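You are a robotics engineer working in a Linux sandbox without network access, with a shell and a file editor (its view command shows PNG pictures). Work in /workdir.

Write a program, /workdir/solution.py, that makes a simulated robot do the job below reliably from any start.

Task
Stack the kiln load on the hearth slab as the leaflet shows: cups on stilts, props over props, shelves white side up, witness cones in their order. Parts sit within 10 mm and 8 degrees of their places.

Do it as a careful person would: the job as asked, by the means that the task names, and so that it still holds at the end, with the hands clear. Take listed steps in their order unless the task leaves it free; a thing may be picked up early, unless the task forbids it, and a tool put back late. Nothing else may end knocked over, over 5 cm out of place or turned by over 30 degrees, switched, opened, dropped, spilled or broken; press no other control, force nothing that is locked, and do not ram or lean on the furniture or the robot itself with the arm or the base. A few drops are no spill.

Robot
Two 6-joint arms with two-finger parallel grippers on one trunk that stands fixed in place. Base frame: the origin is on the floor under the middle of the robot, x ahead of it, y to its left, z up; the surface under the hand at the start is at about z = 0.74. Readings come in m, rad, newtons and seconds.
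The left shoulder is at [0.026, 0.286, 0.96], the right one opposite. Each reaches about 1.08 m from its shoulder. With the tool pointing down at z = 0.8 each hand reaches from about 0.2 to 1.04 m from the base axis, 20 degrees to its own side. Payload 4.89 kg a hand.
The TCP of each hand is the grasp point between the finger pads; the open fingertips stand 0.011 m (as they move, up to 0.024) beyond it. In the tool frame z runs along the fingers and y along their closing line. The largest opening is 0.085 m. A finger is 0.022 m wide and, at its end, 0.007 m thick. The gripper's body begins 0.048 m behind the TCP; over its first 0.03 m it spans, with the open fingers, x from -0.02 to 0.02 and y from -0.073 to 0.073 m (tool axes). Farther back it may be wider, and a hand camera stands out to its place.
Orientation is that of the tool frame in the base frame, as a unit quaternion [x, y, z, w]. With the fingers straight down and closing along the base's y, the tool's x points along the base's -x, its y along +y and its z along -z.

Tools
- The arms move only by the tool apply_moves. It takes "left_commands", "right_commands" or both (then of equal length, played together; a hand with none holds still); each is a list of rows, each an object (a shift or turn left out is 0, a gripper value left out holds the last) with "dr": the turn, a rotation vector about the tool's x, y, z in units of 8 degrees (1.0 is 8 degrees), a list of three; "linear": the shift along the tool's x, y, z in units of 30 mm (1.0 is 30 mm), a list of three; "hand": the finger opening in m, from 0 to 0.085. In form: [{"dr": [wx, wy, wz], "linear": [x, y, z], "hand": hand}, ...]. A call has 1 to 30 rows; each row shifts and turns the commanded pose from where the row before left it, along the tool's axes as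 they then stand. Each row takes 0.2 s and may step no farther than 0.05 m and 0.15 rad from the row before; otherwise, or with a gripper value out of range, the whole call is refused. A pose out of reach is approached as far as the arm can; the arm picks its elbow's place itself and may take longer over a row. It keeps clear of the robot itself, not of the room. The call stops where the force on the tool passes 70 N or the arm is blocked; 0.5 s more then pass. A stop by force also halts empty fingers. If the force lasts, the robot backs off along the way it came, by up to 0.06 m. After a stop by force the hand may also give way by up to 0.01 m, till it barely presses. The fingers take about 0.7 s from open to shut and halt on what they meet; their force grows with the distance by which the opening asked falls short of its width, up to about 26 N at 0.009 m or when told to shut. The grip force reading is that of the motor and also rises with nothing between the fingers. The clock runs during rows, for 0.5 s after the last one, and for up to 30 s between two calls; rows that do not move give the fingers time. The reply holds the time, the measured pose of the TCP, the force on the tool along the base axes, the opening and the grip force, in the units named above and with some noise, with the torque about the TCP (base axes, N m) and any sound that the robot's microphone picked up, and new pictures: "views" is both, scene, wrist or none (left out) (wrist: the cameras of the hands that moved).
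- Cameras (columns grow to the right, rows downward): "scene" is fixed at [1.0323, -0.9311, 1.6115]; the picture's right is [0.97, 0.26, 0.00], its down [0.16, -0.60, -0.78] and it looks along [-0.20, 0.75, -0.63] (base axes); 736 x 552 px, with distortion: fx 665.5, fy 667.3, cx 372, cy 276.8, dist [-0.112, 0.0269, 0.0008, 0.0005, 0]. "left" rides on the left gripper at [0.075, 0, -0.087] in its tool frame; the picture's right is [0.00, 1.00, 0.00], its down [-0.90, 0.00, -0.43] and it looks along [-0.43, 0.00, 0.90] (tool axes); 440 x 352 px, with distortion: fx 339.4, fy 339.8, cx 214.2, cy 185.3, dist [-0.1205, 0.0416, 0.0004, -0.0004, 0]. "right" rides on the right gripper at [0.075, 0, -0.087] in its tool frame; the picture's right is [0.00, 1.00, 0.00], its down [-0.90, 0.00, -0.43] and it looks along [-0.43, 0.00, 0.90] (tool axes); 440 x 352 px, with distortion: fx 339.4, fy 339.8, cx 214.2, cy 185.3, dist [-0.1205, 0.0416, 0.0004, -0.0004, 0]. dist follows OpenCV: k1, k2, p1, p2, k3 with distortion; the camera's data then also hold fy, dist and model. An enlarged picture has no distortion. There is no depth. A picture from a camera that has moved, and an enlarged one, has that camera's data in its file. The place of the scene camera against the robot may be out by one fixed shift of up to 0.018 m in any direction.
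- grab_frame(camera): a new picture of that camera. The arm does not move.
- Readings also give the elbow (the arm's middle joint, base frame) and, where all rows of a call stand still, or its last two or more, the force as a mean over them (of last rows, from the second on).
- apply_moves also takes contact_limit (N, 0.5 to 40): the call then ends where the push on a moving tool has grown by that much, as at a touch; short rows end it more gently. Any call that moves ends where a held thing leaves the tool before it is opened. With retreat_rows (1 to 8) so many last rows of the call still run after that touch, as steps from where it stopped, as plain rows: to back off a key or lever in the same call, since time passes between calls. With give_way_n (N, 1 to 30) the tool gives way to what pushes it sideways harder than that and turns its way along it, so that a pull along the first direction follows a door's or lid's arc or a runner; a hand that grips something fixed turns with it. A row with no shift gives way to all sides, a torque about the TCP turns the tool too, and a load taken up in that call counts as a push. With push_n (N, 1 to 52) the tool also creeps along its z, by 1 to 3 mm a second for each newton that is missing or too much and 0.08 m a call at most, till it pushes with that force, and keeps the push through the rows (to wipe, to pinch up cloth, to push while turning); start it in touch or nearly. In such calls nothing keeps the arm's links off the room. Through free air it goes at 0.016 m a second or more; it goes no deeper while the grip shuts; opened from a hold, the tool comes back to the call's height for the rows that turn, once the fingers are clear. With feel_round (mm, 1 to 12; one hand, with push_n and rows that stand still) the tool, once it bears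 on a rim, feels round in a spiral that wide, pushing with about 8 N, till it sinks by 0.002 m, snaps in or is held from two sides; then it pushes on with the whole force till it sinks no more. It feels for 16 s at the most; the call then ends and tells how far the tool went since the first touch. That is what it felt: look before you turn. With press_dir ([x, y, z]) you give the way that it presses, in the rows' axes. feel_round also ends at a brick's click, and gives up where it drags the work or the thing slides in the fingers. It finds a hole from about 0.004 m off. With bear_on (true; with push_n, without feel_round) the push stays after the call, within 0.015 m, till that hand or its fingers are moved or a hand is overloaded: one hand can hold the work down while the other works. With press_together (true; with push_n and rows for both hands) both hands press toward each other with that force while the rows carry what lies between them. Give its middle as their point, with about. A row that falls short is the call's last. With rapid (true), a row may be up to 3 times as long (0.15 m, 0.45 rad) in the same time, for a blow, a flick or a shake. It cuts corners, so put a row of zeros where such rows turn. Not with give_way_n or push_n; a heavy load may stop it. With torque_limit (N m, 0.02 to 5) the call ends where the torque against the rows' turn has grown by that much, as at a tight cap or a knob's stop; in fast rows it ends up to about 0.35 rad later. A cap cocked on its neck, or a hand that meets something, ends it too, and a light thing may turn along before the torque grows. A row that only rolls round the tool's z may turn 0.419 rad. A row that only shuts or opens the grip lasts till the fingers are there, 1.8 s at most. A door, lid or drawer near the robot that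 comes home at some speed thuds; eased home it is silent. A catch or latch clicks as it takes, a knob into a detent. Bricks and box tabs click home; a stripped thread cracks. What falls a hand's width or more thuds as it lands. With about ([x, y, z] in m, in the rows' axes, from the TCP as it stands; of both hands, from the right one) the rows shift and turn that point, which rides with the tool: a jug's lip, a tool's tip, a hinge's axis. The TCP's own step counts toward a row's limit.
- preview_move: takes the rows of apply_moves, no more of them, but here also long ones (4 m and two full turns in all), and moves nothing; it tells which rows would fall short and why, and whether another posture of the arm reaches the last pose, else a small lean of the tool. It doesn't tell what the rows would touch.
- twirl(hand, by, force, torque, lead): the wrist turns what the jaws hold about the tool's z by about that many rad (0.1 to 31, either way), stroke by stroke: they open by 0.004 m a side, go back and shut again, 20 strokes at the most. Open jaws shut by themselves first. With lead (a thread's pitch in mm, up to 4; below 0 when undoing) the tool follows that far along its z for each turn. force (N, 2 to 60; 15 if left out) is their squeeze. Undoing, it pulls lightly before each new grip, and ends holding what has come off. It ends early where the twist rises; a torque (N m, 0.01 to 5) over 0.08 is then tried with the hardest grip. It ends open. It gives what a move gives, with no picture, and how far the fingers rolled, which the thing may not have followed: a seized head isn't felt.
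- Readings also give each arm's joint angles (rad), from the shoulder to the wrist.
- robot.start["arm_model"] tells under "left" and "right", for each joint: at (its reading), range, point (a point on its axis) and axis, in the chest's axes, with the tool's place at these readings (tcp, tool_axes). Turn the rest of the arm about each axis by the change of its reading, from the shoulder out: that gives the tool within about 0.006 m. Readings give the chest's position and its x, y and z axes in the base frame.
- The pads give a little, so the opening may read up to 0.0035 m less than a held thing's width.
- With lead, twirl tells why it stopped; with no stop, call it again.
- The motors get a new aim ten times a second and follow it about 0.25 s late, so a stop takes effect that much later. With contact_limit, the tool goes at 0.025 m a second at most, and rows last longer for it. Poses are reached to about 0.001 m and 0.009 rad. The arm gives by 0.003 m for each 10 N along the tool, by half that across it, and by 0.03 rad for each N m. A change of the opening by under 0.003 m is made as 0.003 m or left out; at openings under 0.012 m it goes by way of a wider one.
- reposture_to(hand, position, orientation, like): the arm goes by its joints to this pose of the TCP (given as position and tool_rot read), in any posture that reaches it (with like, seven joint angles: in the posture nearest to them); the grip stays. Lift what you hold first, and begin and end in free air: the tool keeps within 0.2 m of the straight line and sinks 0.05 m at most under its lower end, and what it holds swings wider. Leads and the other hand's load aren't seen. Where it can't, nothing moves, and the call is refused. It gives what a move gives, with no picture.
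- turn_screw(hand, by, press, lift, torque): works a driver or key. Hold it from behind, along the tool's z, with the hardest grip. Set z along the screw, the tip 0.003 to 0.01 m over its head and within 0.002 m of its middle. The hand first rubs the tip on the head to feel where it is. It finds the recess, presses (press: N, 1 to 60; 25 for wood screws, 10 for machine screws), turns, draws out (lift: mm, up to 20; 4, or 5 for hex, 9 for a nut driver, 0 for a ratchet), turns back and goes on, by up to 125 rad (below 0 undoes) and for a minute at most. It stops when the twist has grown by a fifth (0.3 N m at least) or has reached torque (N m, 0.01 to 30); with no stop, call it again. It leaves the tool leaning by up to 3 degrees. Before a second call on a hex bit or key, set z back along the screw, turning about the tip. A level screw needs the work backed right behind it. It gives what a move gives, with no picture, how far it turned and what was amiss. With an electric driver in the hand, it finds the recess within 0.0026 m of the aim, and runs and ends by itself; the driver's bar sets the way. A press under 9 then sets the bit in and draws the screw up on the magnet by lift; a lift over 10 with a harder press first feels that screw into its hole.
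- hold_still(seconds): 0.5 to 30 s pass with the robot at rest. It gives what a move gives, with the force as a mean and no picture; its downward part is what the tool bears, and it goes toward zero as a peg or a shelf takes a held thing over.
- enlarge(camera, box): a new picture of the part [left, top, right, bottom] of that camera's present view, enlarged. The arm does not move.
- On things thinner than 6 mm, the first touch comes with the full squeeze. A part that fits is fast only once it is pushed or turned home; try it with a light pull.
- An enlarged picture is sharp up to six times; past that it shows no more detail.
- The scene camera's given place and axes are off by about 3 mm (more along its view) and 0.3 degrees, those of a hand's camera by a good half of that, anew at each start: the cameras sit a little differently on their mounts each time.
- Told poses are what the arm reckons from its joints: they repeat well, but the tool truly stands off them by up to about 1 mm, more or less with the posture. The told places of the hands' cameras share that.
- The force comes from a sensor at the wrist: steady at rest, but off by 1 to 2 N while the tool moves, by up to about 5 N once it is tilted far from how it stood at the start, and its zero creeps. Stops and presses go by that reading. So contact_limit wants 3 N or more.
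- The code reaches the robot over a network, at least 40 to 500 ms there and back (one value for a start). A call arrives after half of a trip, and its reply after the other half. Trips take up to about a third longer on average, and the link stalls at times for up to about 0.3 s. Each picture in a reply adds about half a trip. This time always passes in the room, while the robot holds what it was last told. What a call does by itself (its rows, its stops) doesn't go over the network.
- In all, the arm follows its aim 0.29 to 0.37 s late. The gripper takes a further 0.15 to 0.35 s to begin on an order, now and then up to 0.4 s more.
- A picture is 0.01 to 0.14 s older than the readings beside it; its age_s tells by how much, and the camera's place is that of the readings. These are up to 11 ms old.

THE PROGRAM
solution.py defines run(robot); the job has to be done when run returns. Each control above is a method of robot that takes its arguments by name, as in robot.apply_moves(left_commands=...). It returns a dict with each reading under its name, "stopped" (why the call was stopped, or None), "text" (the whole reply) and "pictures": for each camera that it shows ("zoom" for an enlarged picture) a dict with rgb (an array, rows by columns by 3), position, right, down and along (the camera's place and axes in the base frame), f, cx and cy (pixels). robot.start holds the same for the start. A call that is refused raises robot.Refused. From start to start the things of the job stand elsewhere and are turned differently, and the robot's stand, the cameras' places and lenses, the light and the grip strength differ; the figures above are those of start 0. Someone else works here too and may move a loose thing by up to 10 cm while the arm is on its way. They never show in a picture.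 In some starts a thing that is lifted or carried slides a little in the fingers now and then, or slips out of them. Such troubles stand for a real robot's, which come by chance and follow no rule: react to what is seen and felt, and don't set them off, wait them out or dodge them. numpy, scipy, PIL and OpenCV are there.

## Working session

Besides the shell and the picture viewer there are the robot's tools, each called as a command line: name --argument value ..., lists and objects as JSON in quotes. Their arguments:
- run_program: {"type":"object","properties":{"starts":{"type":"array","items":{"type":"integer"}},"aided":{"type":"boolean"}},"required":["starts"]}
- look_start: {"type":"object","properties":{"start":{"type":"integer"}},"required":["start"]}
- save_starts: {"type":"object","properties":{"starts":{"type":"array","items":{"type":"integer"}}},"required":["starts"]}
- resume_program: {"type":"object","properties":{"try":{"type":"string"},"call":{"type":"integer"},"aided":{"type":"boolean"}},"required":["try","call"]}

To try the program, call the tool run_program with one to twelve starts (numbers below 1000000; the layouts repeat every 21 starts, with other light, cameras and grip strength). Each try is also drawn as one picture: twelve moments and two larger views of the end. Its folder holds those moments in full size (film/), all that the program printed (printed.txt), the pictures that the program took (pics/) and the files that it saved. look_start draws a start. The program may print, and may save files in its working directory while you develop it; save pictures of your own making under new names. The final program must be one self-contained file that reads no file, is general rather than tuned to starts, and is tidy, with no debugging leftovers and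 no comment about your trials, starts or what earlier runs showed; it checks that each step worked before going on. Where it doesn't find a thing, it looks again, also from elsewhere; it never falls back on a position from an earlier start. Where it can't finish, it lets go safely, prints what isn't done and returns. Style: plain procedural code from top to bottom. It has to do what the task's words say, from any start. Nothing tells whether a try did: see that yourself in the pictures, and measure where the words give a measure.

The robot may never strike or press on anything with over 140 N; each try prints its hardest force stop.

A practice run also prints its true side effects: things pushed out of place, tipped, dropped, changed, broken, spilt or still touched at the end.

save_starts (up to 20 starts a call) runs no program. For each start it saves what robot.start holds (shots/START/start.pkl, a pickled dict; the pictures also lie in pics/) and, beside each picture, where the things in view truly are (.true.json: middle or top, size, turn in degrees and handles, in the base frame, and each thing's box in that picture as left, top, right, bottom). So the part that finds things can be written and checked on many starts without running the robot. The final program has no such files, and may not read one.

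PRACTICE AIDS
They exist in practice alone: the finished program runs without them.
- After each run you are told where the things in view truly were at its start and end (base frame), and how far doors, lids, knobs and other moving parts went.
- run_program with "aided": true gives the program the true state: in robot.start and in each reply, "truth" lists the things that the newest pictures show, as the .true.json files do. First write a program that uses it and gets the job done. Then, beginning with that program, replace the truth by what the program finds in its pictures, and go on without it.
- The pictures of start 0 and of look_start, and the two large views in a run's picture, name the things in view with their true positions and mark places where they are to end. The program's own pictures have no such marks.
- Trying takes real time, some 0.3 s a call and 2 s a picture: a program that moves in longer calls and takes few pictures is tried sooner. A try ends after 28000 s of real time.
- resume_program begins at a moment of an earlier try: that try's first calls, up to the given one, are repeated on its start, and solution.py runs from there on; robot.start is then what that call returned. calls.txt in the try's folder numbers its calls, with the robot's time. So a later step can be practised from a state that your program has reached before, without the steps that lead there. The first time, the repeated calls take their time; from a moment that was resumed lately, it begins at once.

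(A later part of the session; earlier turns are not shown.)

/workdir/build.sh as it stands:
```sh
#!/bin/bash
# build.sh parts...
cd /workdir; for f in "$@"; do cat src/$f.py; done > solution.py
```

```bash
cd /workdir && cat mk.sh && cat res.sh && wc -l src/*.py && ls
```

```text
#!/bin/bash
cd /workdir; ./build.sh a_arm b_sight c_world d_find e_plan f_look g_do "$@"; python3 -c "import solution"
#!/bin/bash
# res.sh run call : builds a solution that resumes with the state logged at that call
cd /workdir; ./mk.sh z_dev $3; python3 - "$@" <<'P'
import sys,pickle,zlib,base64,glob
d=glob.glob('/workdir/runs/%s*'%sys.argv[1])[0]; L=pickle.load(open(d+'/log.pkl','rb')); st=L[min(int(sys.argv[2])+1,len(L)-1)]['state']
st.setdefault('unknown',[]); st.setdefault('lost',{}); st.setdefault('riders',{}); st.setdefault('shunned',{'left':[],'right':[]}); st.setdefault('lens',{}); st.setdefault('table end',0.141)
s=open('solution.py').read().replace('RESUME = None','RESUME = %r'%base64.b64encode(zlib.compress(pickle.dumps(st,2))).decode())
open('solution.py','w').write(s); print(d,list(st['held']),len(st['places']))
P
   319 src/a_arm.py
   419 src/b_sight.py
    63 src/c_world.py
   276 src/d_find.py
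   308 src/e_plan.py
   208 src/f_look.py
   377 src/g_do.py
    66 src/z_base.py
    75 src/z_dev.py
    39 src/z_survey_test.py
    37 src/z_t.py
    40 src/z_t2.py
    27 src/z_t3.py
    28 src/z_t4.py
    48 src/z_top.py
  2330 total
base0.py
build.sh
calib.py
dev.py
ev.py
ev2.py
fake.py
hold.py
kin.py
mk.sh
mont.py
pics
res.sh
runs
shots
solution.py
src
start0
tmp
vdev.py
```

```bash
cd /workdir && cat src/a_arm.py src/b_sight.py
```

```text
from itertools import islice, product

import cv2
import numpy as np
from scipy.spatial.transform import Rotation

UP = np.array([0.0, 0.0, 1.0])
TABLE = 0.74
HANDS = ('right', 'left')

# Everything that the program knows while it runs.
state = {}
chance = np.random.default_rng(0)


# ---------------------------------------------------------------- geometry

def unit(v):
    v = np.asarray(v, float)
    return v / np.linalg.norm(v, axis=-1, keepdims=True)


def about(axis, angle):
    """Rotation matrices about the x, y or z axis (0, 1, 2)."""
    angle = np.asarray(angle, float)
    i, j = (axis + 1) % 3, (axis + 2) % 3
    R = np.zeros(angle.shape + (3, 3))
    R[..., axis, axis] = 1
    R[..., i, i] = R[..., j, j] = np.cos(angle)
    R[..., j, i], R[..., i, j] = np.sin(angle), -np.sin(angle)
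    return R


def turn_vector(R):
    return Rotation.from_matrix(R).as_rotvec()


def turn_matrix(v):
    return Rotation.from_rotvec(v).as_matrix()


def heading(v):
    return np.arctan2(v[..., 1], v[..., 0])


def wrap(angle, period=2 * np.pi):
    return (angle + period / 2) % period - period / 2


def pointing(yaw, tilt=0.0):
    """The tool with a level closing line, tilted from straight down toward the heading yaw."""
    return about(2, yaw) @ about(1, np.pi - np.asarray(tilt))


def carried(p, R, points):
    """Points of a frame (or of each of many frames) in the base frame."""
    return np.asarray(p)[..., None, :] + points @ np.swapaxes(R, -1, -2)


# ---------------------------------------------------------------- the arms

SHOULDER = np.array([0.06, -0.42, 0.96])
UPPER_ARM, FOREARM, SIDE_STEP, WRIST, HAND_LENGTH = 0.425, 0.392, 0.134, 0.100, 0.242
JOINT_RANGE = np.array([[-2.9, 2.9], [-1.6, 1.9], [0.2, 2.7], [-1.08, 4.68], [-2.88, 2.88], [-2.98, 2.98]])
CAMERA_PLACE = np.array([0.075, 0.0, -0.087])
CAMERA_LEAN = np.radians(25.4)
WIDEST = 0.085
FRAME, BORDER = np.array([440, 352]), 20


def mirror(hand):
    return np.array([1.0, 1.0 if hand == 'right' else -1.0, 1.0])


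def inverse(hand, p, R, flipped=False):
    """Joint angles for tool poses, and whether each is in reach. The left arm mirrors the right."""
    m = mirror(hand)
    x, z = R[..., 0] * m, R[..., 2] * m
    w = p * m - HAND_LENGTH * z - SHOULDER
    pan = heading(w) - np.arcsin(np.clip(SIDE_STEP / np.hypot(w[..., 0], w[..., 1]), -1, 1))
    x, z, w = (np.einsum('...ji,...j->...i', about(2, pan), v) for v in (x, z, w))
    side = np.where(flipped, -1.0, 1.0)
    bend = side * np.arccos(np.clip(z[..., 1], -1, 1))
    pitch = np.arctan2(-side * z[..., 0], -side * z[..., 2])
    c, s = np.cos(pitch), np.sin(pitch)
    roll = np.arctan2(np.sin(bend) * x[..., 1] + np.cos(bend) * (s * x[..., 0] + c * x[..., 2]),
                      s * x[..., 2] - c * x[..., 0])
    out, up = w[..., 0] - WRIST * c, w[..., 2] + WRIST * s
    elbow = np.arccos(np.clip((out ** 2 + up ** 2 - UPPER_ARM ** 2 - FOREARM ** 2)
                              / (2 * UPPER_ARM * FOREARM), -1, 1))
    lift = np.arctan2(out, up) - np.arctan2(FOREARM * np.sin(elbow), UPPER_ARM + FOREARM * np.cos(elbow))
    wrist = wrap(lift + elbow - pitch - 1.8) + 1.8
    q = np.stack([pan, lift, elbow, wrist, bend, roll], -1)
    in_range = ((q >= JOINT_RANGE[:, 0]) & (q <= JOINT_RANGE[:, 1])).all(-1)
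    # Folded far back, the wrist would bring the fingers' linkage or the camera against the forearm.
    fold = np.minimum(2.88 - 0.32 * np.cos(side * roll - 1.15) ** 2, 2.38 + 0.45 * (side * roll + 0.72) ** 2)
    return q, in_range & (np.abs(bend) > 0.2) & (np.abs(bend) < fold)


def forward(hand, q):
    """Tool position and axes for joint angles, and balls (centres, radii) that cover the arm."""
    q = np.asarray(q, float)
    pan = about(2, q[..., 0])
    upper = pan @ about(1, q[..., 1])
    fore = upper @ about(1, q[..., 2])
    wrist = fore @ about(1, -q[..., 3])
    R = wrist @ about(0, -q[..., 4]) @ about(1, q[..., 5]) @ np.array([[-1, 0, 0], [0, 0, 1], [0, 1, 0.0]])
    side = pan[..., 1]
    elbow = SHOULDER + UPPER_ARM * upper[..., 2]
    first = elbow + FOREARM * fore[..., 2]
    second = first + SIDE_STEP * side
    third = second + WRIST * wrist[..., 0]
    balls = [(elbow + d * side, 0.068) for d in (0.035, 0.09, 0.15)]
    balls += [(elbow + 0.138 * side - d * upper[..., 2], 0.06) for d in (0.1, 0.2)]
    balls += [(elbow + 0.007 * side + 0.03 * k * fore[..., 2], radius)
              for k, radius in enumerate([0.044, 0.05, 0.056, 0.061, 0.061] + [0.042] * 9, -1)]
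    balls += [(elbow - 0.017 * side + d * fore[..., 2], 0.05) for d in (0.305, 0.335)]
    balls += [(first + d * side, 0.052) for d in (-0.025, 0.02, 0.07)]
    balls += [(second + d * wrist[..., 0], 0.05) for d in (-0.025, 0.015, 0.055)]
    m = mirror(hand)
    return ((third + HAND_LENGTH * R[..., 2]) * m, R * m[:, None] * m,
            np.stack([b[0] for b in balls], -2) * m, np.array([b[1] for b in balls]))


def fingertip(width):
    """How far the fingertips stand beyond the TCP at this opening."""
    return np.sqrt(0.0575 ** 2 - (width / 2 - 0.0055) ** 2) - 0.033


def gripper_balls(width):
    """Balls (x, y, z, radius; tool frame) that cover the hand. The first 42 are the fingers' ends."""
    tip, half = fingertip(width), width / 2
    balls = []
    for s in (-1, 1):
        balls += [(x, s * (half + 0.0035), tip - d, 0.0035)
                  for x in (-0.0078, 0, 0.0078) for d in (0.0032, 0.011, 0.019, 0.027, 0.034)]
        balls += [(x, s * (half + 0.008), tip - d, 0.006) for x in (-0.004, 0.004) for d in (0.012, 0.022, 0.033)]
    for s in (-1, 1):
        inner, root = np.array([half + 0.008, tip - 0.045]), np.array([0.013, -0.0775])
        outer, crank = np.array([half + 0.024, tip - 0.051]), np.array([0.055 + 0.19 * half, -0.064 - 0.5 * half])
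        for share in (0, 0.3, 0.6):
            y, z = inner + share * (root - inner)
            balls += [(x, s * y, z, 0.009) for x in (-0.011, 0.011)]
        for share in (0, 0.25, 0.5, 0.75, 1):
            y, z = outer + share * (crank - outer)
            balls += [(x, s * y, z, 0.008) for x in (-0.006, 0.006)]
        balls += [(0, s * 0.01, -0.068, 0.022), (0, s * 0.027, -0.088, 0.023)]
        balls += [(-0.044, s * 0.01, z, 0.018) for z in (-0.093, -0.115)]
    balls += [(0, 0, z, 0.044) for z in (-0.12, -0.145, -0.175)]
    balls += [(0, 0, z, 0.049) for z in (-0.205, -0.24, -0.272)]
    balls += [(0.08, 0, -0.102, 0.027), (0.05, 0, -0.118, 0.014)]
    return np.array(balls)


# ---------------------------------------------------------------- keeping clear

def solid(centre, R, half, round_=False, margin=0.025):
    """A box, or a cylinder about its z, that the robot passes no nearer than the margin."""
    return {'centre': np.asarray(centre, float), 'R': R, 'half': np.asarray(half, float),
            'round': round_, 'margin': margin}


def distance(body, points):
    local = np.abs((points - body['centre']) @ body['R'])
    if body['round']:
        d = np.stack([np.hypot(local[..., 0], local[..., 1]), local[..., 2]], -1) - body['half'][1:]
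    else:
        d = local - body['half']
    return np.sqrt((np.maximum(d, 0) ** 2).sum(-1)) + np.minimum(d.max(-1), 0)


def gaps(points, radii, bodies, enough=0.04):
    """For each set of balls, the smallest distance to each of the bodies (at most enough)."""
    least = np.full(points.shape[:-2] + (len(bodies),), enough)
    sets = points.reshape(-1, *points.shape[-2:])
    low, high = sets.min(0), sets.max(0)
    middle, spread = (low + high) / 2, np.linalg.norm(high - low, axis=-1) / 2 + radii
    for k, body in enumerate(bodies):
        near = distance(body, middle) - spread < enough
        if near.any():
            least[..., k] = np.minimum(enough, (distance(body, points[..., near, :]) - radii[near]).min(-1))
    return least


def arm_balls(hand, q, tool):
    p, R, centres, radii = forward(hand, q)
    return np.concatenate([carried(p, R, tool[:, :3]), centres], -2), np.concatenate([tool[:, 3], radii])


def arm_gap(hand, q, tool, bodies):
    return gaps(*arm_balls(hand, q, tool), bodies).min(-1)


def other(hand):
    return HANDS[hand == HANDS[0]]


def other_arm(hand, q=None):
    """Coarse bodies for the arm that does not move."""
    ends = np.array([[0, y, z, 0.055] for y in (-0.035, 0.035) for z in (-0.02, -0.08)]
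                    + [[0.05, 0, -0.1, 0.06]] + [[0, 0, z, 0.055] for z in (-0.15, -0.21, -0.27)])
    centres, radii = arm_balls(other(hand), joints(other(hand)) if q is None else q, ends)
    return [solid(c, np.eye(3), [r + 0.005] * 3, True) for c, r in zip(centres, radii)]


def between(a, b, step=0.012):
    """Joint angles on the way from a to b, about a step of the hand apart."""
    travel = np.abs(b - a) @ [0.9, 0.9, 0.6, 0.3, 0.25, 0.12]
    return np.linspace(a, b, int(travel / step) + 2)


def shifted(hand, q, shift):
    p, R = forward(hand, q)[:2]
    return inverse(hand, p + shift, R, q[4] < 0)


def find_way(hand, start, goal, tool, bodies):
    """Joint angles to pass through: straight if that is free, else over the top or round.

    The way comes no nearer to a body than its margin, or than one of the way's ends already is.
    """
    ends = gaps(*arm_balls(hand, np.array([start, goal]), tool), bodies)
    if ends[1].min() <= 0:
        return None
    allowed = np.minimum([body['margin'] for body in bodies], ends.min(0) - 0.002)

    def free(a, b):
        return bool((gaps(*arm_balls(hand, between(a, b), tool), bodies) >= allowed).all())

    def detours(q):
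        home = unit((SHOULDER * mirror(hand) - forward(hand, q)[0]) * [1, 1, 0])
        inward = mirror(hand) * [0, 1, 0]
        found = [(0.0, [])]
        for up, back, aside in ((0.03, 0, 0), (0.06, 0, 0), (0.1, 0, 0), (0.15, 0, 0), (0.22, 0, 0), (0.3, 0, 0),
                                (0.04, 0.05, 0), (0.1, 0.08, 0), (0, 0.1, 0), (0.03, 0.18, 0), (0.17, 0.15, 0),
                                (0.25, 0.25, 0), (0, 0, 0.06), (0.05, 0, 0.06), (0.12, 0, 0.08), (0.1, 0.1, 0.1)):
            via, ok = shifted(hand, q, up * UP + back * home + aside * inward)
            if ok and np.abs(via - q).max() < 1.5 and free(q, via):
                found.append((up + back + aside, [via]))
        return found

    if free(start, goal):
        return [start, goal]
    outs, backs = detours(start), detours(goal)
    options = sorted(((a + b, [start] + out, back + [goal]) for a, out in outs for b, back in backs),
                     key=lambda option: option[0])
    for _, out, back in options[1:]:
        if free(out[-1], back[0]):
            return out + back
    for _ in range(300):
        _, out, back = options[chance.integers(len(options))]
        via = (out[-1] + back[0]) / 2 + chance.normal(0, 1, 6) * [0.2, 0.3, 0.3, 0.5, 0.3, 0.5]
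        via = np.clip(via, JOINT_RANGE[:, 0], JOINT_RANGE[:, 1])
        if via[4] * goal[4] > 0.1 and free(out[-1], via) and free(via, back[0]):
            return out + [via] + back
    return None


# ---------------------------------------------------------------- moving

def noted(reply):
    state['reply'] = reply
    return reply


def reading(hand, name):
    return np.array(state['reply'][hand + '_' + name])


def pose(hand):
    return reading(hand, 'position'), Rotation.from_quat(reading(hand, 'tool_rot')).as_matrix()


def joints(hand):
    return np.delete(reading(hand, 'joint angles'), 2)


def opening(hand):
    return float(np.clip(reading(hand, 'opening'), 0, WIDEST))


def rows_between(p, R, p1, R1, step=0.048, turn=0.145):
    w = turn_vector(R.T @ R1)
    n = int(max(np.linalg.norm(p1 - p) / step, np.linalg.norm(w) / turn)) + 1
    return [{'linear': list((R @ turn_matrix(w * i / n)).T @ (p1 - p) / n / 0.03),
             'dr': list(w / n / np.radians(8))} for i in range(n)]


def send(hand, rows, views=None, **options):
    """Plays the rows, in as many calls as it takes. A call that is stopped is the last."""
    for i in range(0, len(rows), 30):
        if views and i + 30 >= len(rows):
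            options['views'] = views
        reply = noted(state['robot'].apply_moves(**{hand + '_commands': rows[i:i + 30]}, **options))
        if reply['stopped']:
            break
    return reply


def straight(hand, p, R=None, step=0.02, **options):
    now = pose(hand)
    return send(hand, rows_between(*now, p, now[1] if R is None else R, step), **options)


def follow(hand, way, pace=1.0, width=None, **options):
    """Moves through the joint angles of a way, easing into each corner."""
    rows, (p, R) = [], pose(hand)
    for a, b in zip(way[:-1], way[1:]):
        points, axes = forward(hand, np.linspace(a, b, 21))[:2]
        length = 20 * np.linalg.norm(np.diff(points, axis=0), axis=1).max()
        turn = 20 * np.linalg.norm(turn_vector(np.swapaxes(axes[:-1], 1, 2) @ axes[1:]), axis=1).max()
        n = int(max(length / 0.044, turn / 0.135, np.abs(b - a).max() / 0.2) / pace) + 1
        shares = np.r_[0.35, np.arange(1, n), n - 0.35, n] / n if n > 1 else np.array([0.5, 1.0])
        for p1, R1 in zip(*forward(hand, a + shares[:, None] * (b - a))[:2]):
            rows += rows_between(p, R, p1, R1)
            p, R = p1, R1
    if width is not None:
        rows[0]['hand'] = width
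    return send(hand, rows, **options)


# ---------------------------------------------------------------- shapes

def ring(radius, z, n=36, at=(0.0, 0.0)):
    """A regular polygon, anticlockwise from above, with a corner toward +y."""
    angle = np.pi / 2 + 2 * np.pi * np.arange(n) / n
    return np.stack([at[0] + radius * np.cos(angle), at[1] + radius * np.sin(angle), np.full(n, z)], -1)


def oblong(x, y, z):
    return np.array([[x, y, z], [-x, y, z], [-x, -y, z], [x, -y, z]])


def shape(levels, marks=(), folds=0):
    """A convex body on z = 0, the outlines on its faces, and how many turns of it look alike (0: all)."""
    corners = np.concatenate(levels)
    height, radius = corners[:, 2].max(), np.hypot(corners[:, 0], corners[:, 1]).max()
    return {'corners': corners, 'marks': list(marks), 'folds': folds,
            'rough': np.concatenate([level[::max(1, len(level) // 12)] for level in (levels[0], levels[-1])]),
            'height': height, 'radius': radius, 'size': max(radius, height / 2)}


def block_shape(x, y, height, marks=(), folds=1):
    low, high = oblong(x, y, 0), oblong(x, y, height)
    faces = [high, low[::-1]] + [np.array([low[i - 1], low[i], high[i], high[i - 1]]) for i in range(4)]
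    return shape([low, high], faces + list(marks), folds)


def prop_shape(height):
    return shape([ring(0.0122, 0), ring(0.013, 0.001), ring(0.013, height - 0.001), ring(0.0122, height)],
                 [ring(0.0126, height), ring(0.006, height), ring(0.0126, 0)[::-1], ring(0.006, 0)[::-1]])


PROP_SPOTS = [(0.0, 0.0605), (-0.06, -0.06), (0.06, -0.06)]
STILT_SPOTS = [(-0.0435, 0.0075), (0.0435, 0.0075)]
SOCKETS = [(-0.027, 0.0), (0.0, 0.0), (0.027, 0.0)]
CONE_FOOT, CONE_TOP, SOCKET, SOCKET_DEPTH = 0.00924, 0.0048, 0.0103, 0.0095
PINS = ring(0.0136, 0.011, 3)
< truncated lines 359-480 >
..., [0, raw['f'], centre[1]], [0, 0, 1]])
        size = (rgb.shape[1] + 2 * BORDER, rgb.shape[0] + 2 * BORDER)
        maps = cv2.initUndistortRectifyMap(lens, np.array(raw['dist']), None, plain, size, cv2.CV_32FC1)
        rgb = np.clip(cv2.remap(rgb, *maps, cv2.INTER_CUBIC, borderMode=cv2.BORDER_REPLICATE), 0, 255)
        inside = cv2.remap(inside, *maps, cv2.INTER_NEAREST)
    picture = {'camera': camera, 'rgb': rgb, 'f': float(raw['f']), 'centre': centre, 'tool': pose(camera),
               'told': (np.array(raw['position']), np.array([raw['right'], raw['down'], raw['along']]).T),
               'inside': inside, 'free': inside.copy(), 'maps': {}}
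    remount(picture)
    hide_robot(picture)
    grey = table_colour(picture) if whole else None
    if grey is not None:
        state['grey'][camera] = grey
    if whole:
        state['lens'][camera] = {key: picture[key] for key in ('eye', 'axes', 'f', 'centre', 'tool')}
    smooth = cv2.GaussianBlur(rgb, (0, 0), 0.6)
    picture['plain'], picture['burnt'] = smooth / np.float32(state['grey'][camera]), smooth > 247
    log = np.log(rgb + 25)
    light = log.mean(-1, keepdims=True)
    picture['tones'] = cv2.GaussianBlur(np.concatenate([light, 1.5 * (log - light)], -1), (0, 0), 0.7)
    return picture


def shades(picture, colour):
    """Each pixel's hue, saturation and brightness. Burnt-out channels are guessed as if it had that colour."""
    plain = picture['plain'].copy()
    some = picture['burnt'].any(-1)
    seen, burnt = plain[some], picture['burnt'][some]
    usual = cv2.cvtColor(np.float32([[[*COLOURS[colour][6:], 1]]]), cv2.COLOR_HSV2RGB)[0]
    count = burnt.sum(1, keepdims=True)
    light = (seen * ~burnt).sum(1, keepdims=True) / ((usual * ~burnt).sum(1, keepdims=True) + 1e-9)
    guess = np.maximum(seen * (0.85 + 0.15 * count), np.where(light < 2.2, light * usual, 0))
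    plain[some] = np.where(count == 3, 2.0, np.where(burnt, guess, seen))
    return np.moveaxis(cv2.cvtColor(plain, cv2.COLOR_RGB2HSV), -1, 0)


def colour_map(picture, colour):
    """How well each pixel has the colour, from 0 to 1."""
    if colour == 'print' and colour not in picture['maps']:
        def closed(image, size):
            return cv2.morphologyEx(image, cv2.MORPH_CLOSE, np.ones((size, size), np.uint8))
        paper = colour_map(picture, 'paper')
        light = picture['tones'][..., 0]
        ink = np.clip((closed(light, 7) - light) / 0.06 - 0.5, 0, 1) * closed(paper, 15)
        ink = closed(np.clip(8 * cv2.blur(ink, (9, 9)) - 0.6, 0, 1), 41)
        ink = np.maximum(ink, cv2.dilate(ink, np.ones((13, 13), np.uint8)) * paper)
        picture['maps'][colour] = cv2.blur(ink, (9, 9))
    if colour not in picture['maps']:
        def band(x, low, high, soft):
            return np.clip(np.minimum(x - low, high - x) / soft + 0.5, 0, 1)
        first, last, dull, rich, dark, bright = COLOURS[colour][:6]
        hue, saturation, value = shades(picture, colour)
        found = band(saturation, dull, rich, 0.08) * band(value, dark, bright, 0.2)
        if last - first < 360:
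            found *= band(wrap(hue - (first + last) / 2, 360), (first - last) / 2, (last - first) / 2, 4)
        picture['maps'][colour] = found.astype(np.float32)
    return picture['maps'][colour]


def hidden(eye, points, bodies):
    """Which points have one of the bodies, taken as a box, between them and the eye."""
    covered = np.zeros(points.shape[:-1], bool)
    for body in bodies:
        start, rays = (eye - body['centre']) @ body['R'], (points - eye) @ body['R'] + 1e-9
        half = body['half'] * ([0.9, 0.9, 1] if body['round'] else 1)
        a, b = (-half - start) / rays, (half - start) / rays
        enter, leave = np.minimum(a, b).max(-1), np.maximum(a, b).min(-1)
        covered |= (enter < leave) & (enter < 0.99) & (leave > 0)
    return covered


# ---------------------------------------------------------------- finding shapes by their colour

COMPASS = ring(1, 0, 16)[:, :2]


def likeness(form, colour, p, R, picture, bodies, blur):
    """For poses of a shape: how much more of the colour lies within its outline than round it, and how much shows."""
    corners = carried(p, R, form['rough'])
    pixels = project(picture, corners)
    middle = pixels.mean(-2, keepdims=True)
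    rim = np.take_along_axis(pixels, (pixels @ COMPASS.T).argmax(-2)[..., None], -2)
    sides, n = np.roll(rim, -1, -2) - rim, 3 if form['radius'] < 0.1 else 7
    spokes = np.concatenate([rim + share * sides for share in (np.arange(n) + 0.5) / n], -2) - middle
    lengths = np.tile(np.linalg.norm(sides, axis=-1), n) + 1e-3
    normals = np.concatenate([sides] * n, -2)[..., ::-1] * [1, -1] / lengths[..., None]
    inner = middle + spokes * (1 - blur) - 0.7 * normals
    outer = middle + spokes * (1 + blur) + 2 * normals
    weights = lengths / lengths.sum(-1, keepdims=True) * sampled(picture['free'], inner)
    image = colour_map(picture, colour)
    around = np.where(sampled(picture['free'], outer) > 0, sampled(image, outer), 0.25)
    found = 0.65 * sampled(image, inner) + 0.35 * sampled(image, middle + spokes * 0.5) - 0.8 * around
    shown = weights.sum(-1)
    probes = (corners[..., ::max(1, corners.shape[-2] // 8), :] * 2 + corners.mean(-2, keepdims=True)) / 3
    return (found * weights).sum(-1) / (shown + 1e-6), shown * (1 - hidden(picture['eye'], probes, bodies).mean(-1))


def support(form, colour, p, R, pictures, bodies, blur=0.1, doubt=0.3):
    """The likeness over all the pictures, with that of any pieces that go with the shape. Doubt lowers it for
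    poses that no picture shows well."""
    total, weight = 0.0, doubt
    for picture in pictures:
        found, shown = likeness(form, colour, p, R, picture, bodies, blur)
        total, weight = total + found * shown ** 3, weight + shown ** 3
    pieces = [support(piece, tint, p + R @ at, R, pictures, bodies, 6 * blur - 0.1)
              for piece, tint, at in form.get('pieces', ())]
    return np.mean([total / weight] + pieces, axis=0)


def likeliest(form, colour, middles, R, freedom, pictures, bodies, most):
    """Improves guesses at a shape's middle and axes by trial, as far as they are free to shift and turn."""
    middle, size, tries = form['rough'].mean(0), form['size'], 16 * np.count_nonzero(freedom)
    for reach in (0.3, 0.25, 0.2, 0.15, 0.1, 0.07, 0.05, 0.03, 0.02, 0.0):
        scores = support(form, colour, middles - R @ middle, R, pictures, bodies, min(0.2, 0.03 + reach))
        best = []
        while len(best) < most + 40 * reach and scores.max() > -9:
            k = scores.argmax()
            best.append((middles[k], R[k], scores[k]))
            scores[np.linalg.norm(middles - middles[k], axis=1) < 0.4 * size + 0.007] = -9
        jolts = chance.normal(0, reach, (len(best) * tries, 6)) * freedom * chance.uniform(0, 1.3, (len(best) * tries, 6))
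        jolts[::tries] = 0
        middles = np.repeat([guess[0] for guess in best], tries, axis=0) + size * jolts[:, :3]
        R = turn_matrix(jolts[:, 3:]) @ np.repeat([guess[1] for guess in best], tries, axis=0)
    return [(at - axes @ middle, axes) for at, axes, score in best if score > 0.1]


def coloured(picture, colour):
    return np.argwhere(colour_map(picture, colour) * picture['free'] > 0.6)[:, ::-1]


def search(form, colour, pictures, bodies, most=6, lean=np.eye(3), turns=(-np.pi, np.pi)):
    """The likeliest poses of a shape that rests on the table, leaning like that."""
    heights = (form['rough'] @ lean.T)[:, 2]
    level = TABLE + heights.mean() - heights.min()
    spots = np.concatenate([on_level(picture, coloured(picture, colour), level)[:, :2] for picture in pictures])
    spots = np.unique(np.round(spots[on_table(spots)] / 0.005), axis=0) * 0.005
    if len(spots) == 0:
        return []
    count = min(6000, 6 * len(spots))
    middles = np.c_[chance.permutation(spots)[np.arange(count) % len(spots)], np.full(count, level)]
    R = about(2, chance.uniform(*turns, count)) @ lean
    return likeliest(form, colour, middles, R, [0.8, 0.8, 0, 0, 0, np.ptp(turns) / 3], pictures, bodies, most)


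def search_anyhow(form, colour, pictures, bodies, most=5):
    """The likeliest poses of a shape that may lie anyhow, on the table or on other things."""
    spots = np.concatenate([on_level(picture, pixels, TABLE + height) for picture in pictures
                            for pixels in [chance.permutation(coloured(picture, colour))[:6000]]
                            for height in np.arange(0.004, 0.2, 0.007)])
    spots = np.unique(np.round(spots[on_table(spots)] / 0.005), axis=0) * 0.005
    for body in bodies:
        spots = spots[distance(body, spots) > 0.002]
    if len(spots) == 0:
        return []
    total, views = 0.0, 0.6
    for picture in pictures:
        pixels, image = project(picture, spots), colour_map(picture, colour)
        reach = 1.3 * form['size'] * picture['f'] / np.linalg.norm(spots - picture['eye'], axis=1)
        around = sampled(image, pixels[:, None] + reach[:, None, None] * COMPASS[::2]).mean(1)
        shown = sampled(picture['free'], pixels) * ~hidden(picture['eye'], spots, bodies)
        total, views = total + shown * (sampled(image, pixels) - 0.6 * around), views + shown
    middles = np.repeat(spots[np.argsort(-total / views)[:600]], 16, axis=0)
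    R = Rotation.from_quat(chance.normal(size=(len(middles), 4))).as_matrix()
    R[::8] = about(2, chance.uniform(-np.pi, np.pi, len(R) // 8))
    return likeliest(form, colour, middles, R, [0.6, 0.6, 0.6, 1.5, 1.5, 1.5], pictures, bodies, most)


# ---------------------------------------------------------------- fitting shapes to edges

def edge_points(form, p, R, picture):
    """Points (the body's frame) on the edges that show, their normals in the picture, and which are outline."""
    corners = form['corners']
    pixels = project(picture, carried(p, R, corners))
    loops = [corners[cv2.convexHull(pixels.astype(np.float32), returnPoints=False)[:, 0]]]
    eye = (picture['eye'] - p) @ R
    loops += [loop for loop in form['marks']
              if unit(eye - loop[0]) @ unit(np.cross(loop[1] - loop[0], loop[2] - loop[1])) > 0.2]
    spacing = max(2.5, min(np.ptp(pixels, axis=0).max(), 440) / 40)
    points, normals, outer = [], [], []
    for k, loop in enumerate(loops):
        loop = np.concatenate([loop, loop[:1]])
        path = project(picture, carried(p, R, loop))
        steps = np.diff(path, axis=0)
        lengths = np.maximum(np.linalg.norm(steps, axis=1), 1e-6)
        run = np.r_[0, np.cumsum(lengths)]
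        n = int(np.clip(run[-1] / spacing, 6, 600))
        along = (np.arange(n) + 0.5) * run[-1] / n
        i = np.searchsorted(run, along) - 1
        depths = np.maximum((carried(p, R, loop) - picture['eye']) @ picture['axes'][:, 2], 0.005)
        share = (along - run[i]) / lengths[i]
        share = share * depths[i] / (share * depths[i] + (1 - share) * depths[i + 1])
        points.append(loop[i] + share[:, None] * (loop[i + 1] - loop[i]))
        turning = np.sign(np.sum(path[:-1, 0] * path[1:, 1] - path[1:, 0] * path[:-1, 1]))
        normals.append(turning * steps[i, ::-1] * [1, -1] / lengths[i, None])
        outer.append(np.full(n, k == 0))
    return np.concatenate(points), np.concatenate(normals), np.concatenate(outer)


def edge_offsets(picture, pixels, normals, spread, outer, colour):
    """How far along each normal the nearest clear edge lies, how clear it is (0 to 1), and which points show."""
    reach = int(2.5 * spread) + 2
    offsets = np.arange(-reach, reach + 1.0)
    lines = pixels[:, None] + offsets[:, None] * normals[:, None]
    tangents = normals[:, None, ::-1] * [1, -1]
    tones = sum(sampled(picture['tones'], lines + k * tangents) for k in (-1, 0, 1)) / 3
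    free = sampled(picture['free'], lines)
    slope = np.linalg.norm(tones[:, 2:] - tones[:, :-2], axis=-1) / 2
    peak = (slope[:, 1:-1] >= slope[:, :-2]) & (slope[:, 1:-1] >= slope[:, 2:]) & (free[:, :-4] * free[:, 4:] > 0)
    clear = slope[:, 1:-1] ** 2 / (slope[:, 1:-1] ** 2 + 0.04 ** 2) * peak
    liked = clear * np.exp(-0.5 * (offsets[2:-2] / spread) ** 2)
    if colour in COLOURS:
        has = sampled(colour_map(picture, colour), lines)
        liked *= np.where(outer[:, None], 0.15 + np.clip(has[:, :-4] - has[:, 4:], 0, 1), 1)
    i, j = np.arange(len(pixels)), liked.argmax(1)
    before, here, after = slope[i, j], slope[i, j + 1], slope[i, j + 2]
    found = offsets[j + 2] + np.clip(0.5 * (after - before) / (2 * here - before - after + 1e-9), -0.5, 0.5)
    return found, clear[i, j], free[:, reach - 2:reach + 3].min(1) > 0


def edge_errors(form, colour, p, R, picture, bodies, play):
    """For a shape that is off by about the play: points on its edges, how a shift of each changes its error
    in the picture, these errors, their weights, how well each point lies on an edge, and which points show."""
    points, normals, outer = edge_points(form, p, R, picture)
    points = carried(p, R, points)
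    pixels = project(picture, points)
    depth = np.maximum((points - picture['eye']) @ picture['axes'][:, 2], 0.005)
    spread = np.clip(play * picture['f'] / np.median(depth), 1.2, 40)
    found, clear, shown = edge_offsets(picture, pixels, normals, spread, outer, colour)
    shown &= ~hidden(picture['eye'], points, bodies)
    lean = -np.sum(normals * (pixels - picture['centre']), axis=1)
    push = np.c_[picture['f'] * normals, lean] @ picture['axes'].T / depth[:, None]
    weight = clear * shown / (1 + (found / spread) ** 2) ** 2 / spread ** 2 * min(1, 60 / (shown.sum() + 1))
    near = max(1.5, 0.0003 * picture['f'] / np.median(depth))
    return points, push, found, weight, clear * shown * np.exp(-0.5 * (found / near) ** 2), shown


NARROWING = np.array([1, 1, 0.7, 0.5, 0.35, 0.25, 0.15, 0.1, 0.05, 0.05])


def fit(form, colour, p, R, pictures, slack, bodies=(), play=0.003, frame=np.eye(3)):
    """Moves a shape, which is off by about the play, onto its edges in the pictures.

    slack: how far it may shift along, and turn about, the axes of the frame. Also gives the share of
    its visible edges that were found, and the largest share of its edges that a picture shows.
    """
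    p0, R0 = p, R
    stiffness = 1 / np.maximum(slack, 1e-6) ** 2
    for blur in play * NARROWING:
        H = np.diag(stiffness)
        g = -stiffness * np.r_[(p - p0) @ frame, turn_vector(R @ R0.T) @ frame]
        good, seen, visible = 0.0, 0, 0.0
        for picture in pictures:
            points, push, found, weight, hits, shown = edge_errors(form, colour, p, R, picture, bodies, blur)
            J = np.c_[push @ frame, np.cross(points - p, push) @ frame]
            H, g = H + J.T @ (J * weight[:, None]), g + J.T @ (found * weight)
            good, seen, visible = good + hits.sum(), seen + shown.sum(), max(visible, shown.mean())
        step = np.linalg.solve(H, g)
        p, R = p + frame @ step[:3], turn_matrix(frame @ step[3:]) @ R
    return p, R, good / max(seen, 1), visible
```

```bash
cd /workdir && ./mk.sh z_dev && grep -n "^DROP\|^RESUME" solution.py && sed -n 1,165p src/b_sight.py
```

```text
1974:RESUME = None
1976:DROP, DROP_SHARE, DROPPED, LUCK = (), 0.5, [], np.random.default_rng()


# ---------------------------------------------------------------- shapes

def ring(radius, z, n=36, at=(0.0, 0.0)):
    """A regular polygon, anticlockwise from above, with a corner toward +y."""
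    angle = np.pi / 2 + 2 * np.pi * np.arange(n) / n
    return np.stack([at[0] + radius * np.cos(angle), at[1] + radius * np.sin(angle), np.full(n, z)], -1)


def oblong(x, y, z):
    return np.array([[x, y, z], [-x, y, z], [-x, -y, z], [x, -y, z]])


def shape(levels, marks=(), folds=0):
    """A convex body on z = 0, the outlines on its faces, and how many turns of it look alike (0: all)."""
    corners = np.concatenate(levels)
    height, radius = corners[:, 2].max(), np.hypot(corners[:, 0], corners[:, 1]).max()
    return {'corners': corners, 'marks': list(marks), 'folds': folds,
            'rough': np.concatenate([level[::max(1, len(level) // 12)] for level in (levels[0], levels[-1])]),
            'height': height, 'radius': radius, 'size': max(radius, height / 2)}


def block_shape(x, y, height, marks=(), folds=1):
    low, high = oblong(x, y, 0), oblong(x, y, height)
    faces = [high, low[::-1]] + [np.array([low[i - 1], low[i], high[i], high[i - 1]]) for i in range(4)]
    return shape([low, high], faces + list(marks), folds)


def prop_shape(height):
    return shape([ring(0.0122, 0), ring(0.013, 0.001), ring(0.013, height - 0.001), ring(0.0122, height)],
                 [ring(0.0126, height), ring(0.006, height), ring(0.0126, 0)[::-1], ring(0.006, 0)[::-1]])


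PROP_SPOTS = [(0.0, 0.0605), (-0.06, -0.06), (0.06, -0.06)]
STILT_SPOTS = [(-0.0435, 0.0075), (0.0435, 0.0075)]
SOCKETS = [(-0.027, 0.0), (0.0, 0.0), (0.027, 0.0)]
CONE_FOOT, CONE_TOP, SOCKET, SOCKET_DEPTH = 0.00924, 0.0048, 0.0103, 0.0095
PINS = ring(0.0136, 0.011, 3)
SHAPES = {
    'slab': block_shape(0.09, 0.09, 0.03, [ring(0.0146, 0.03, at=spot) for spot in PROP_SPOTS]),
    'stilt': shape([ring(0.017, 0), ring(0.017, 0.009)], [ring(0.017, 0.009)], 3),
    'cup': shape([ring(0.0205, 0), ring(0.0223, 0.005), ring(0.0237, 0.012), ring(0.0247, 0.025),
                  ring(0.0247, 0.0405), ring(0.0237, 0.042)], [ring(0.0214, 0.041)]),
    'tall prop': prop_shape(0.065),
    'short prop': prop_shape(0.05),
    'shelf': block_shape(0.08, 0.08, 0.009, folds=4),
    'holder': block_shape(0.043, 0.0135, 0.0125, [ring(SOCKET, 0.0125, 3, spot) for spot in SOCKETS]),
    'cone': shape([ring(CONE_FOOT, 0, 3), ring(CONE_FOOT, 0.0095, 3), ring(CONE_TOP, 0.0398, 3)],
                  [ring(CONE_TOP, 0.0398, 3)], 3),
    'dish': shape([ring(0.0226, 0), ring(0.0268, 0.006), ring(0.0285, 0.013), ring(0.0292, 0.0198),
                   ring(0.0282, 0.0213)], [ring(0.0258, 0.0203)]),
    'rack': block_shape(0.056, 0.0625, 0.044, folds=2),
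    'leaflet': block_shape(0.21, 0.15, 0.002),
}
RACK_SLOTS = [np.array([x, 0.0, 0.086]) for x in (-0.024, 0.024)]
SHAPES['rack']['pieces'] = [(block_shape(0.0045, 0.08, 0.001), 'sand', slot + 0.079 * UP) for slot in RACK_SLOTS]

# Hue (degrees), saturation and brightness, each from and to, once the table is made a plain grey of 1,
# and the usual hue and saturation.
COLOURS = {
    'terracotta': (8, 29, 0.25, 9, 0, 9, 23, 0.53), 'tan': (29, 44, 0.3, 9, 0, 9, 35, 0.42),
    'yellow': (42, 68, 0.3, 9, 0, 9, 49, 0.58), 'green': (80, 170, 0.14, 9, 0, 9, 130, 0.22),
    'blue': (195, 232, 0.25, 9, 0, 9, 216, 0.38), 'purple': (240, 295, 0.17, 9, 0, 9, 261, 0.44),
    'pink': (315, 367, 0.17, 9, 0, 9, 346, 0.38), 'cream': (22, 58, 0.11, 0.44, 1.1, 9, 37, 0.26),
    'sand': (22, 58, 0.2, 0.6, 1.15, 9, 37, 0.35), 'white': (0, 360, -9, 0.16, 1.2, 9, 0, 0),
    'paper': (0, 360, -9, 0.25, 1.2, 9, 0, 0), 'black': (0, 360, -9, 9, -9, 0.5, 0, 0),
    'grey': (0, 360, -9, 0.38, 0.4, 1.45, 0, 0),
}


# ---------------------------------------------------------------- pictures

def project(picture, points):
    local = (points - picture['eye']) @ picture['axes']
    return picture['f'] * local[..., :2] / np.maximum(local[..., 2:], 0.005) + picture['centre']


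def on_level(picture, pixels, z):
    """Where the rays through these pixels meet the height z."""
    flat = (np.asarray(pixels, float) - picture['centre']) / picture['f']
    rays = np.concatenate([flat, np.ones_like(flat[..., :1])], -1) @ picture['axes'].T
    return picture['eye'] + rays * ((z - picture['eye'][2]) / np.minimum(rays[..., 2], -1e-3))[..., None]


def sampled(image, pixels):
    count = pixels.size // 2
    flat = np.zeros((count // 256 + 1, 256, 2), np.float32)
    flat.reshape(-1, 2)[:count] = np.clip(pixels, -9999, 9999).reshape(-1, 2)
    values = cv2.remap(image, flat, None, cv2.INTER_LINEAR, borderMode=cv2.BORDER_CONSTANT)
    return values.reshape(-1, *image.shape[2:])[:count].reshape(pixels.shape[:-1] + image.shape[2:])


def paint(mask, picture, points, value, grow=0):
    """Fills the outline of a convex body."""
    hull = cv2.convexHull(np.round(np.clip(project(picture, points), -9999, 9999) * 8).astype(np.int32))
    cv2.fillConvexPoly(mask, hull, value, shift=3)
    if grow >= 1:
        cv2.polylines(mask, [hull], True, value, min(200, 2 * int(grow)), shift=3)


def paint_balls(mask, picture, centres, radii, value):
    depths = (centres - picture['eye']) @ picture['axes'][:, 2]
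    for pixel, radius, depth in zip(project(picture, centres), radii, depths):
        if depth > radius + 0.005 and np.abs(pixel).max() < 9999:
            cv2.circle(mask, (int(pixel[0]), int(pixel[1])), int(picture['f'] * radius / depth) + 1, value, -1)


def finger_ends(width):
    """The corners of the two fingers' ends (tool frame)."""
    tip = fingertip(width)
    side = [(0.0, tip), (0.0075, tip), (0.0135, tip - 0.008), (0.0135, tip - 0.04), (0.0, tip - 0.04)]
    return [np.array([[x, s * (width / 2 + y), z] for x in (-0.011, 0.011) for y, z in side]) for s in (-1, 1)]


def hide_robot(picture):
    for hand in HANDS:
        p, R = pose(hand)
        balls = gripper_balls(opening(hand))[42:]
        if hand == picture['camera']:
            balls = balls[balls[:, 2] > -0.066]
        else:
            paint_balls(picture['free'], picture, *forward(hand, joints(hand))[2:], 0)
        paint_balls(picture['free'], picture, carried(p, R, balls[:, :3]), balls[:, 3] + 0.002, 0)
        for corners in finger_ends(opening(hand)):
            points = carried(p, R, corners)
            depth = ((points - picture['eye']) @ picture['axes'][:, 2]).min()
            if depth > 0.02:
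                paint(picture['free'], picture, points, 0, 0.002 * picture['f'] / depth)


def table_colour(picture):
    """The colour of the bare table in a picture, or None where too little of it shows."""
    pixels = np.stack(np.mgrid[:picture['free'].shape[1]:4, :picture['free'].shape[0]:4], -1)
    points = on_level(picture, pixels, TABLE)
    rgb = sampled(picture['rgb'], pixels)
    bare = (sampled(picture['free'], pixels) > 0) & on_table(points) & (rgb.min(-1) > 0.6 * rgb.max(-1))
    rgb = rgb[bare & ~hidden(picture['eye'], points + 0.001 * UP, thing_bodies())]
    if len(rgb) < 300:
        return None
    grey = rgb.mean(1)
    return np.median(rgb[np.abs(grey / np.percentile(grey, 40) - 1) < 0.15], axis=0)


def remount(picture):
    """Corrects the told place of a picture's camera by what is known of its mount."""
    tool, mount = picture['tool'][1], state['mount'][picture['camera']]
    picture['eye'] = picture['told'][0] + tool @ mount[:3]
    picture['axes'] = turn_matrix(tool @ mount[3:]) @ picture['told'][1]


def prepared(raw, camera):
    """A picture without distortion, with the mask of what the robot itself leaves free."""
    rgb = raw['rgb'].astype(np.float32)
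    inside = np.ones(rgb.shape[:2], np.uint8)
    centre = np.array([raw['cx'], raw['cy']], float)
    whole = raw.get('dist') is not None and np.any(raw['dist'])
    if whole:
        lens = np.array([[raw['f'], 0, raw['cx']], [0, raw.get('fy', raw['f']), raw['cy']], [0, 0, 1]])
        centre += BORDER
        plain = np.array([[raw['f'], 0, centre[0]], [0, raw['f'], centre[1]], [0, 0, 1]])
        size = (rgb.shape[1] + 2 * BORDER, rgb.shape[0] + 2 * BORDER)
        maps = cv2.initUndistortRectifyMap(lens, np.array(raw['dist']), None, plain, size, cv2.CV_32FC1)
        rgb = np.clip(cv2.remap(rgb, *maps, cv2.INTER_CUBIC, borderMode=cv2.BORDER_REPLICATE), 0, 255)
        inside = cv2.remap(inside, *maps, cv2.INTER_NEAREST)
```

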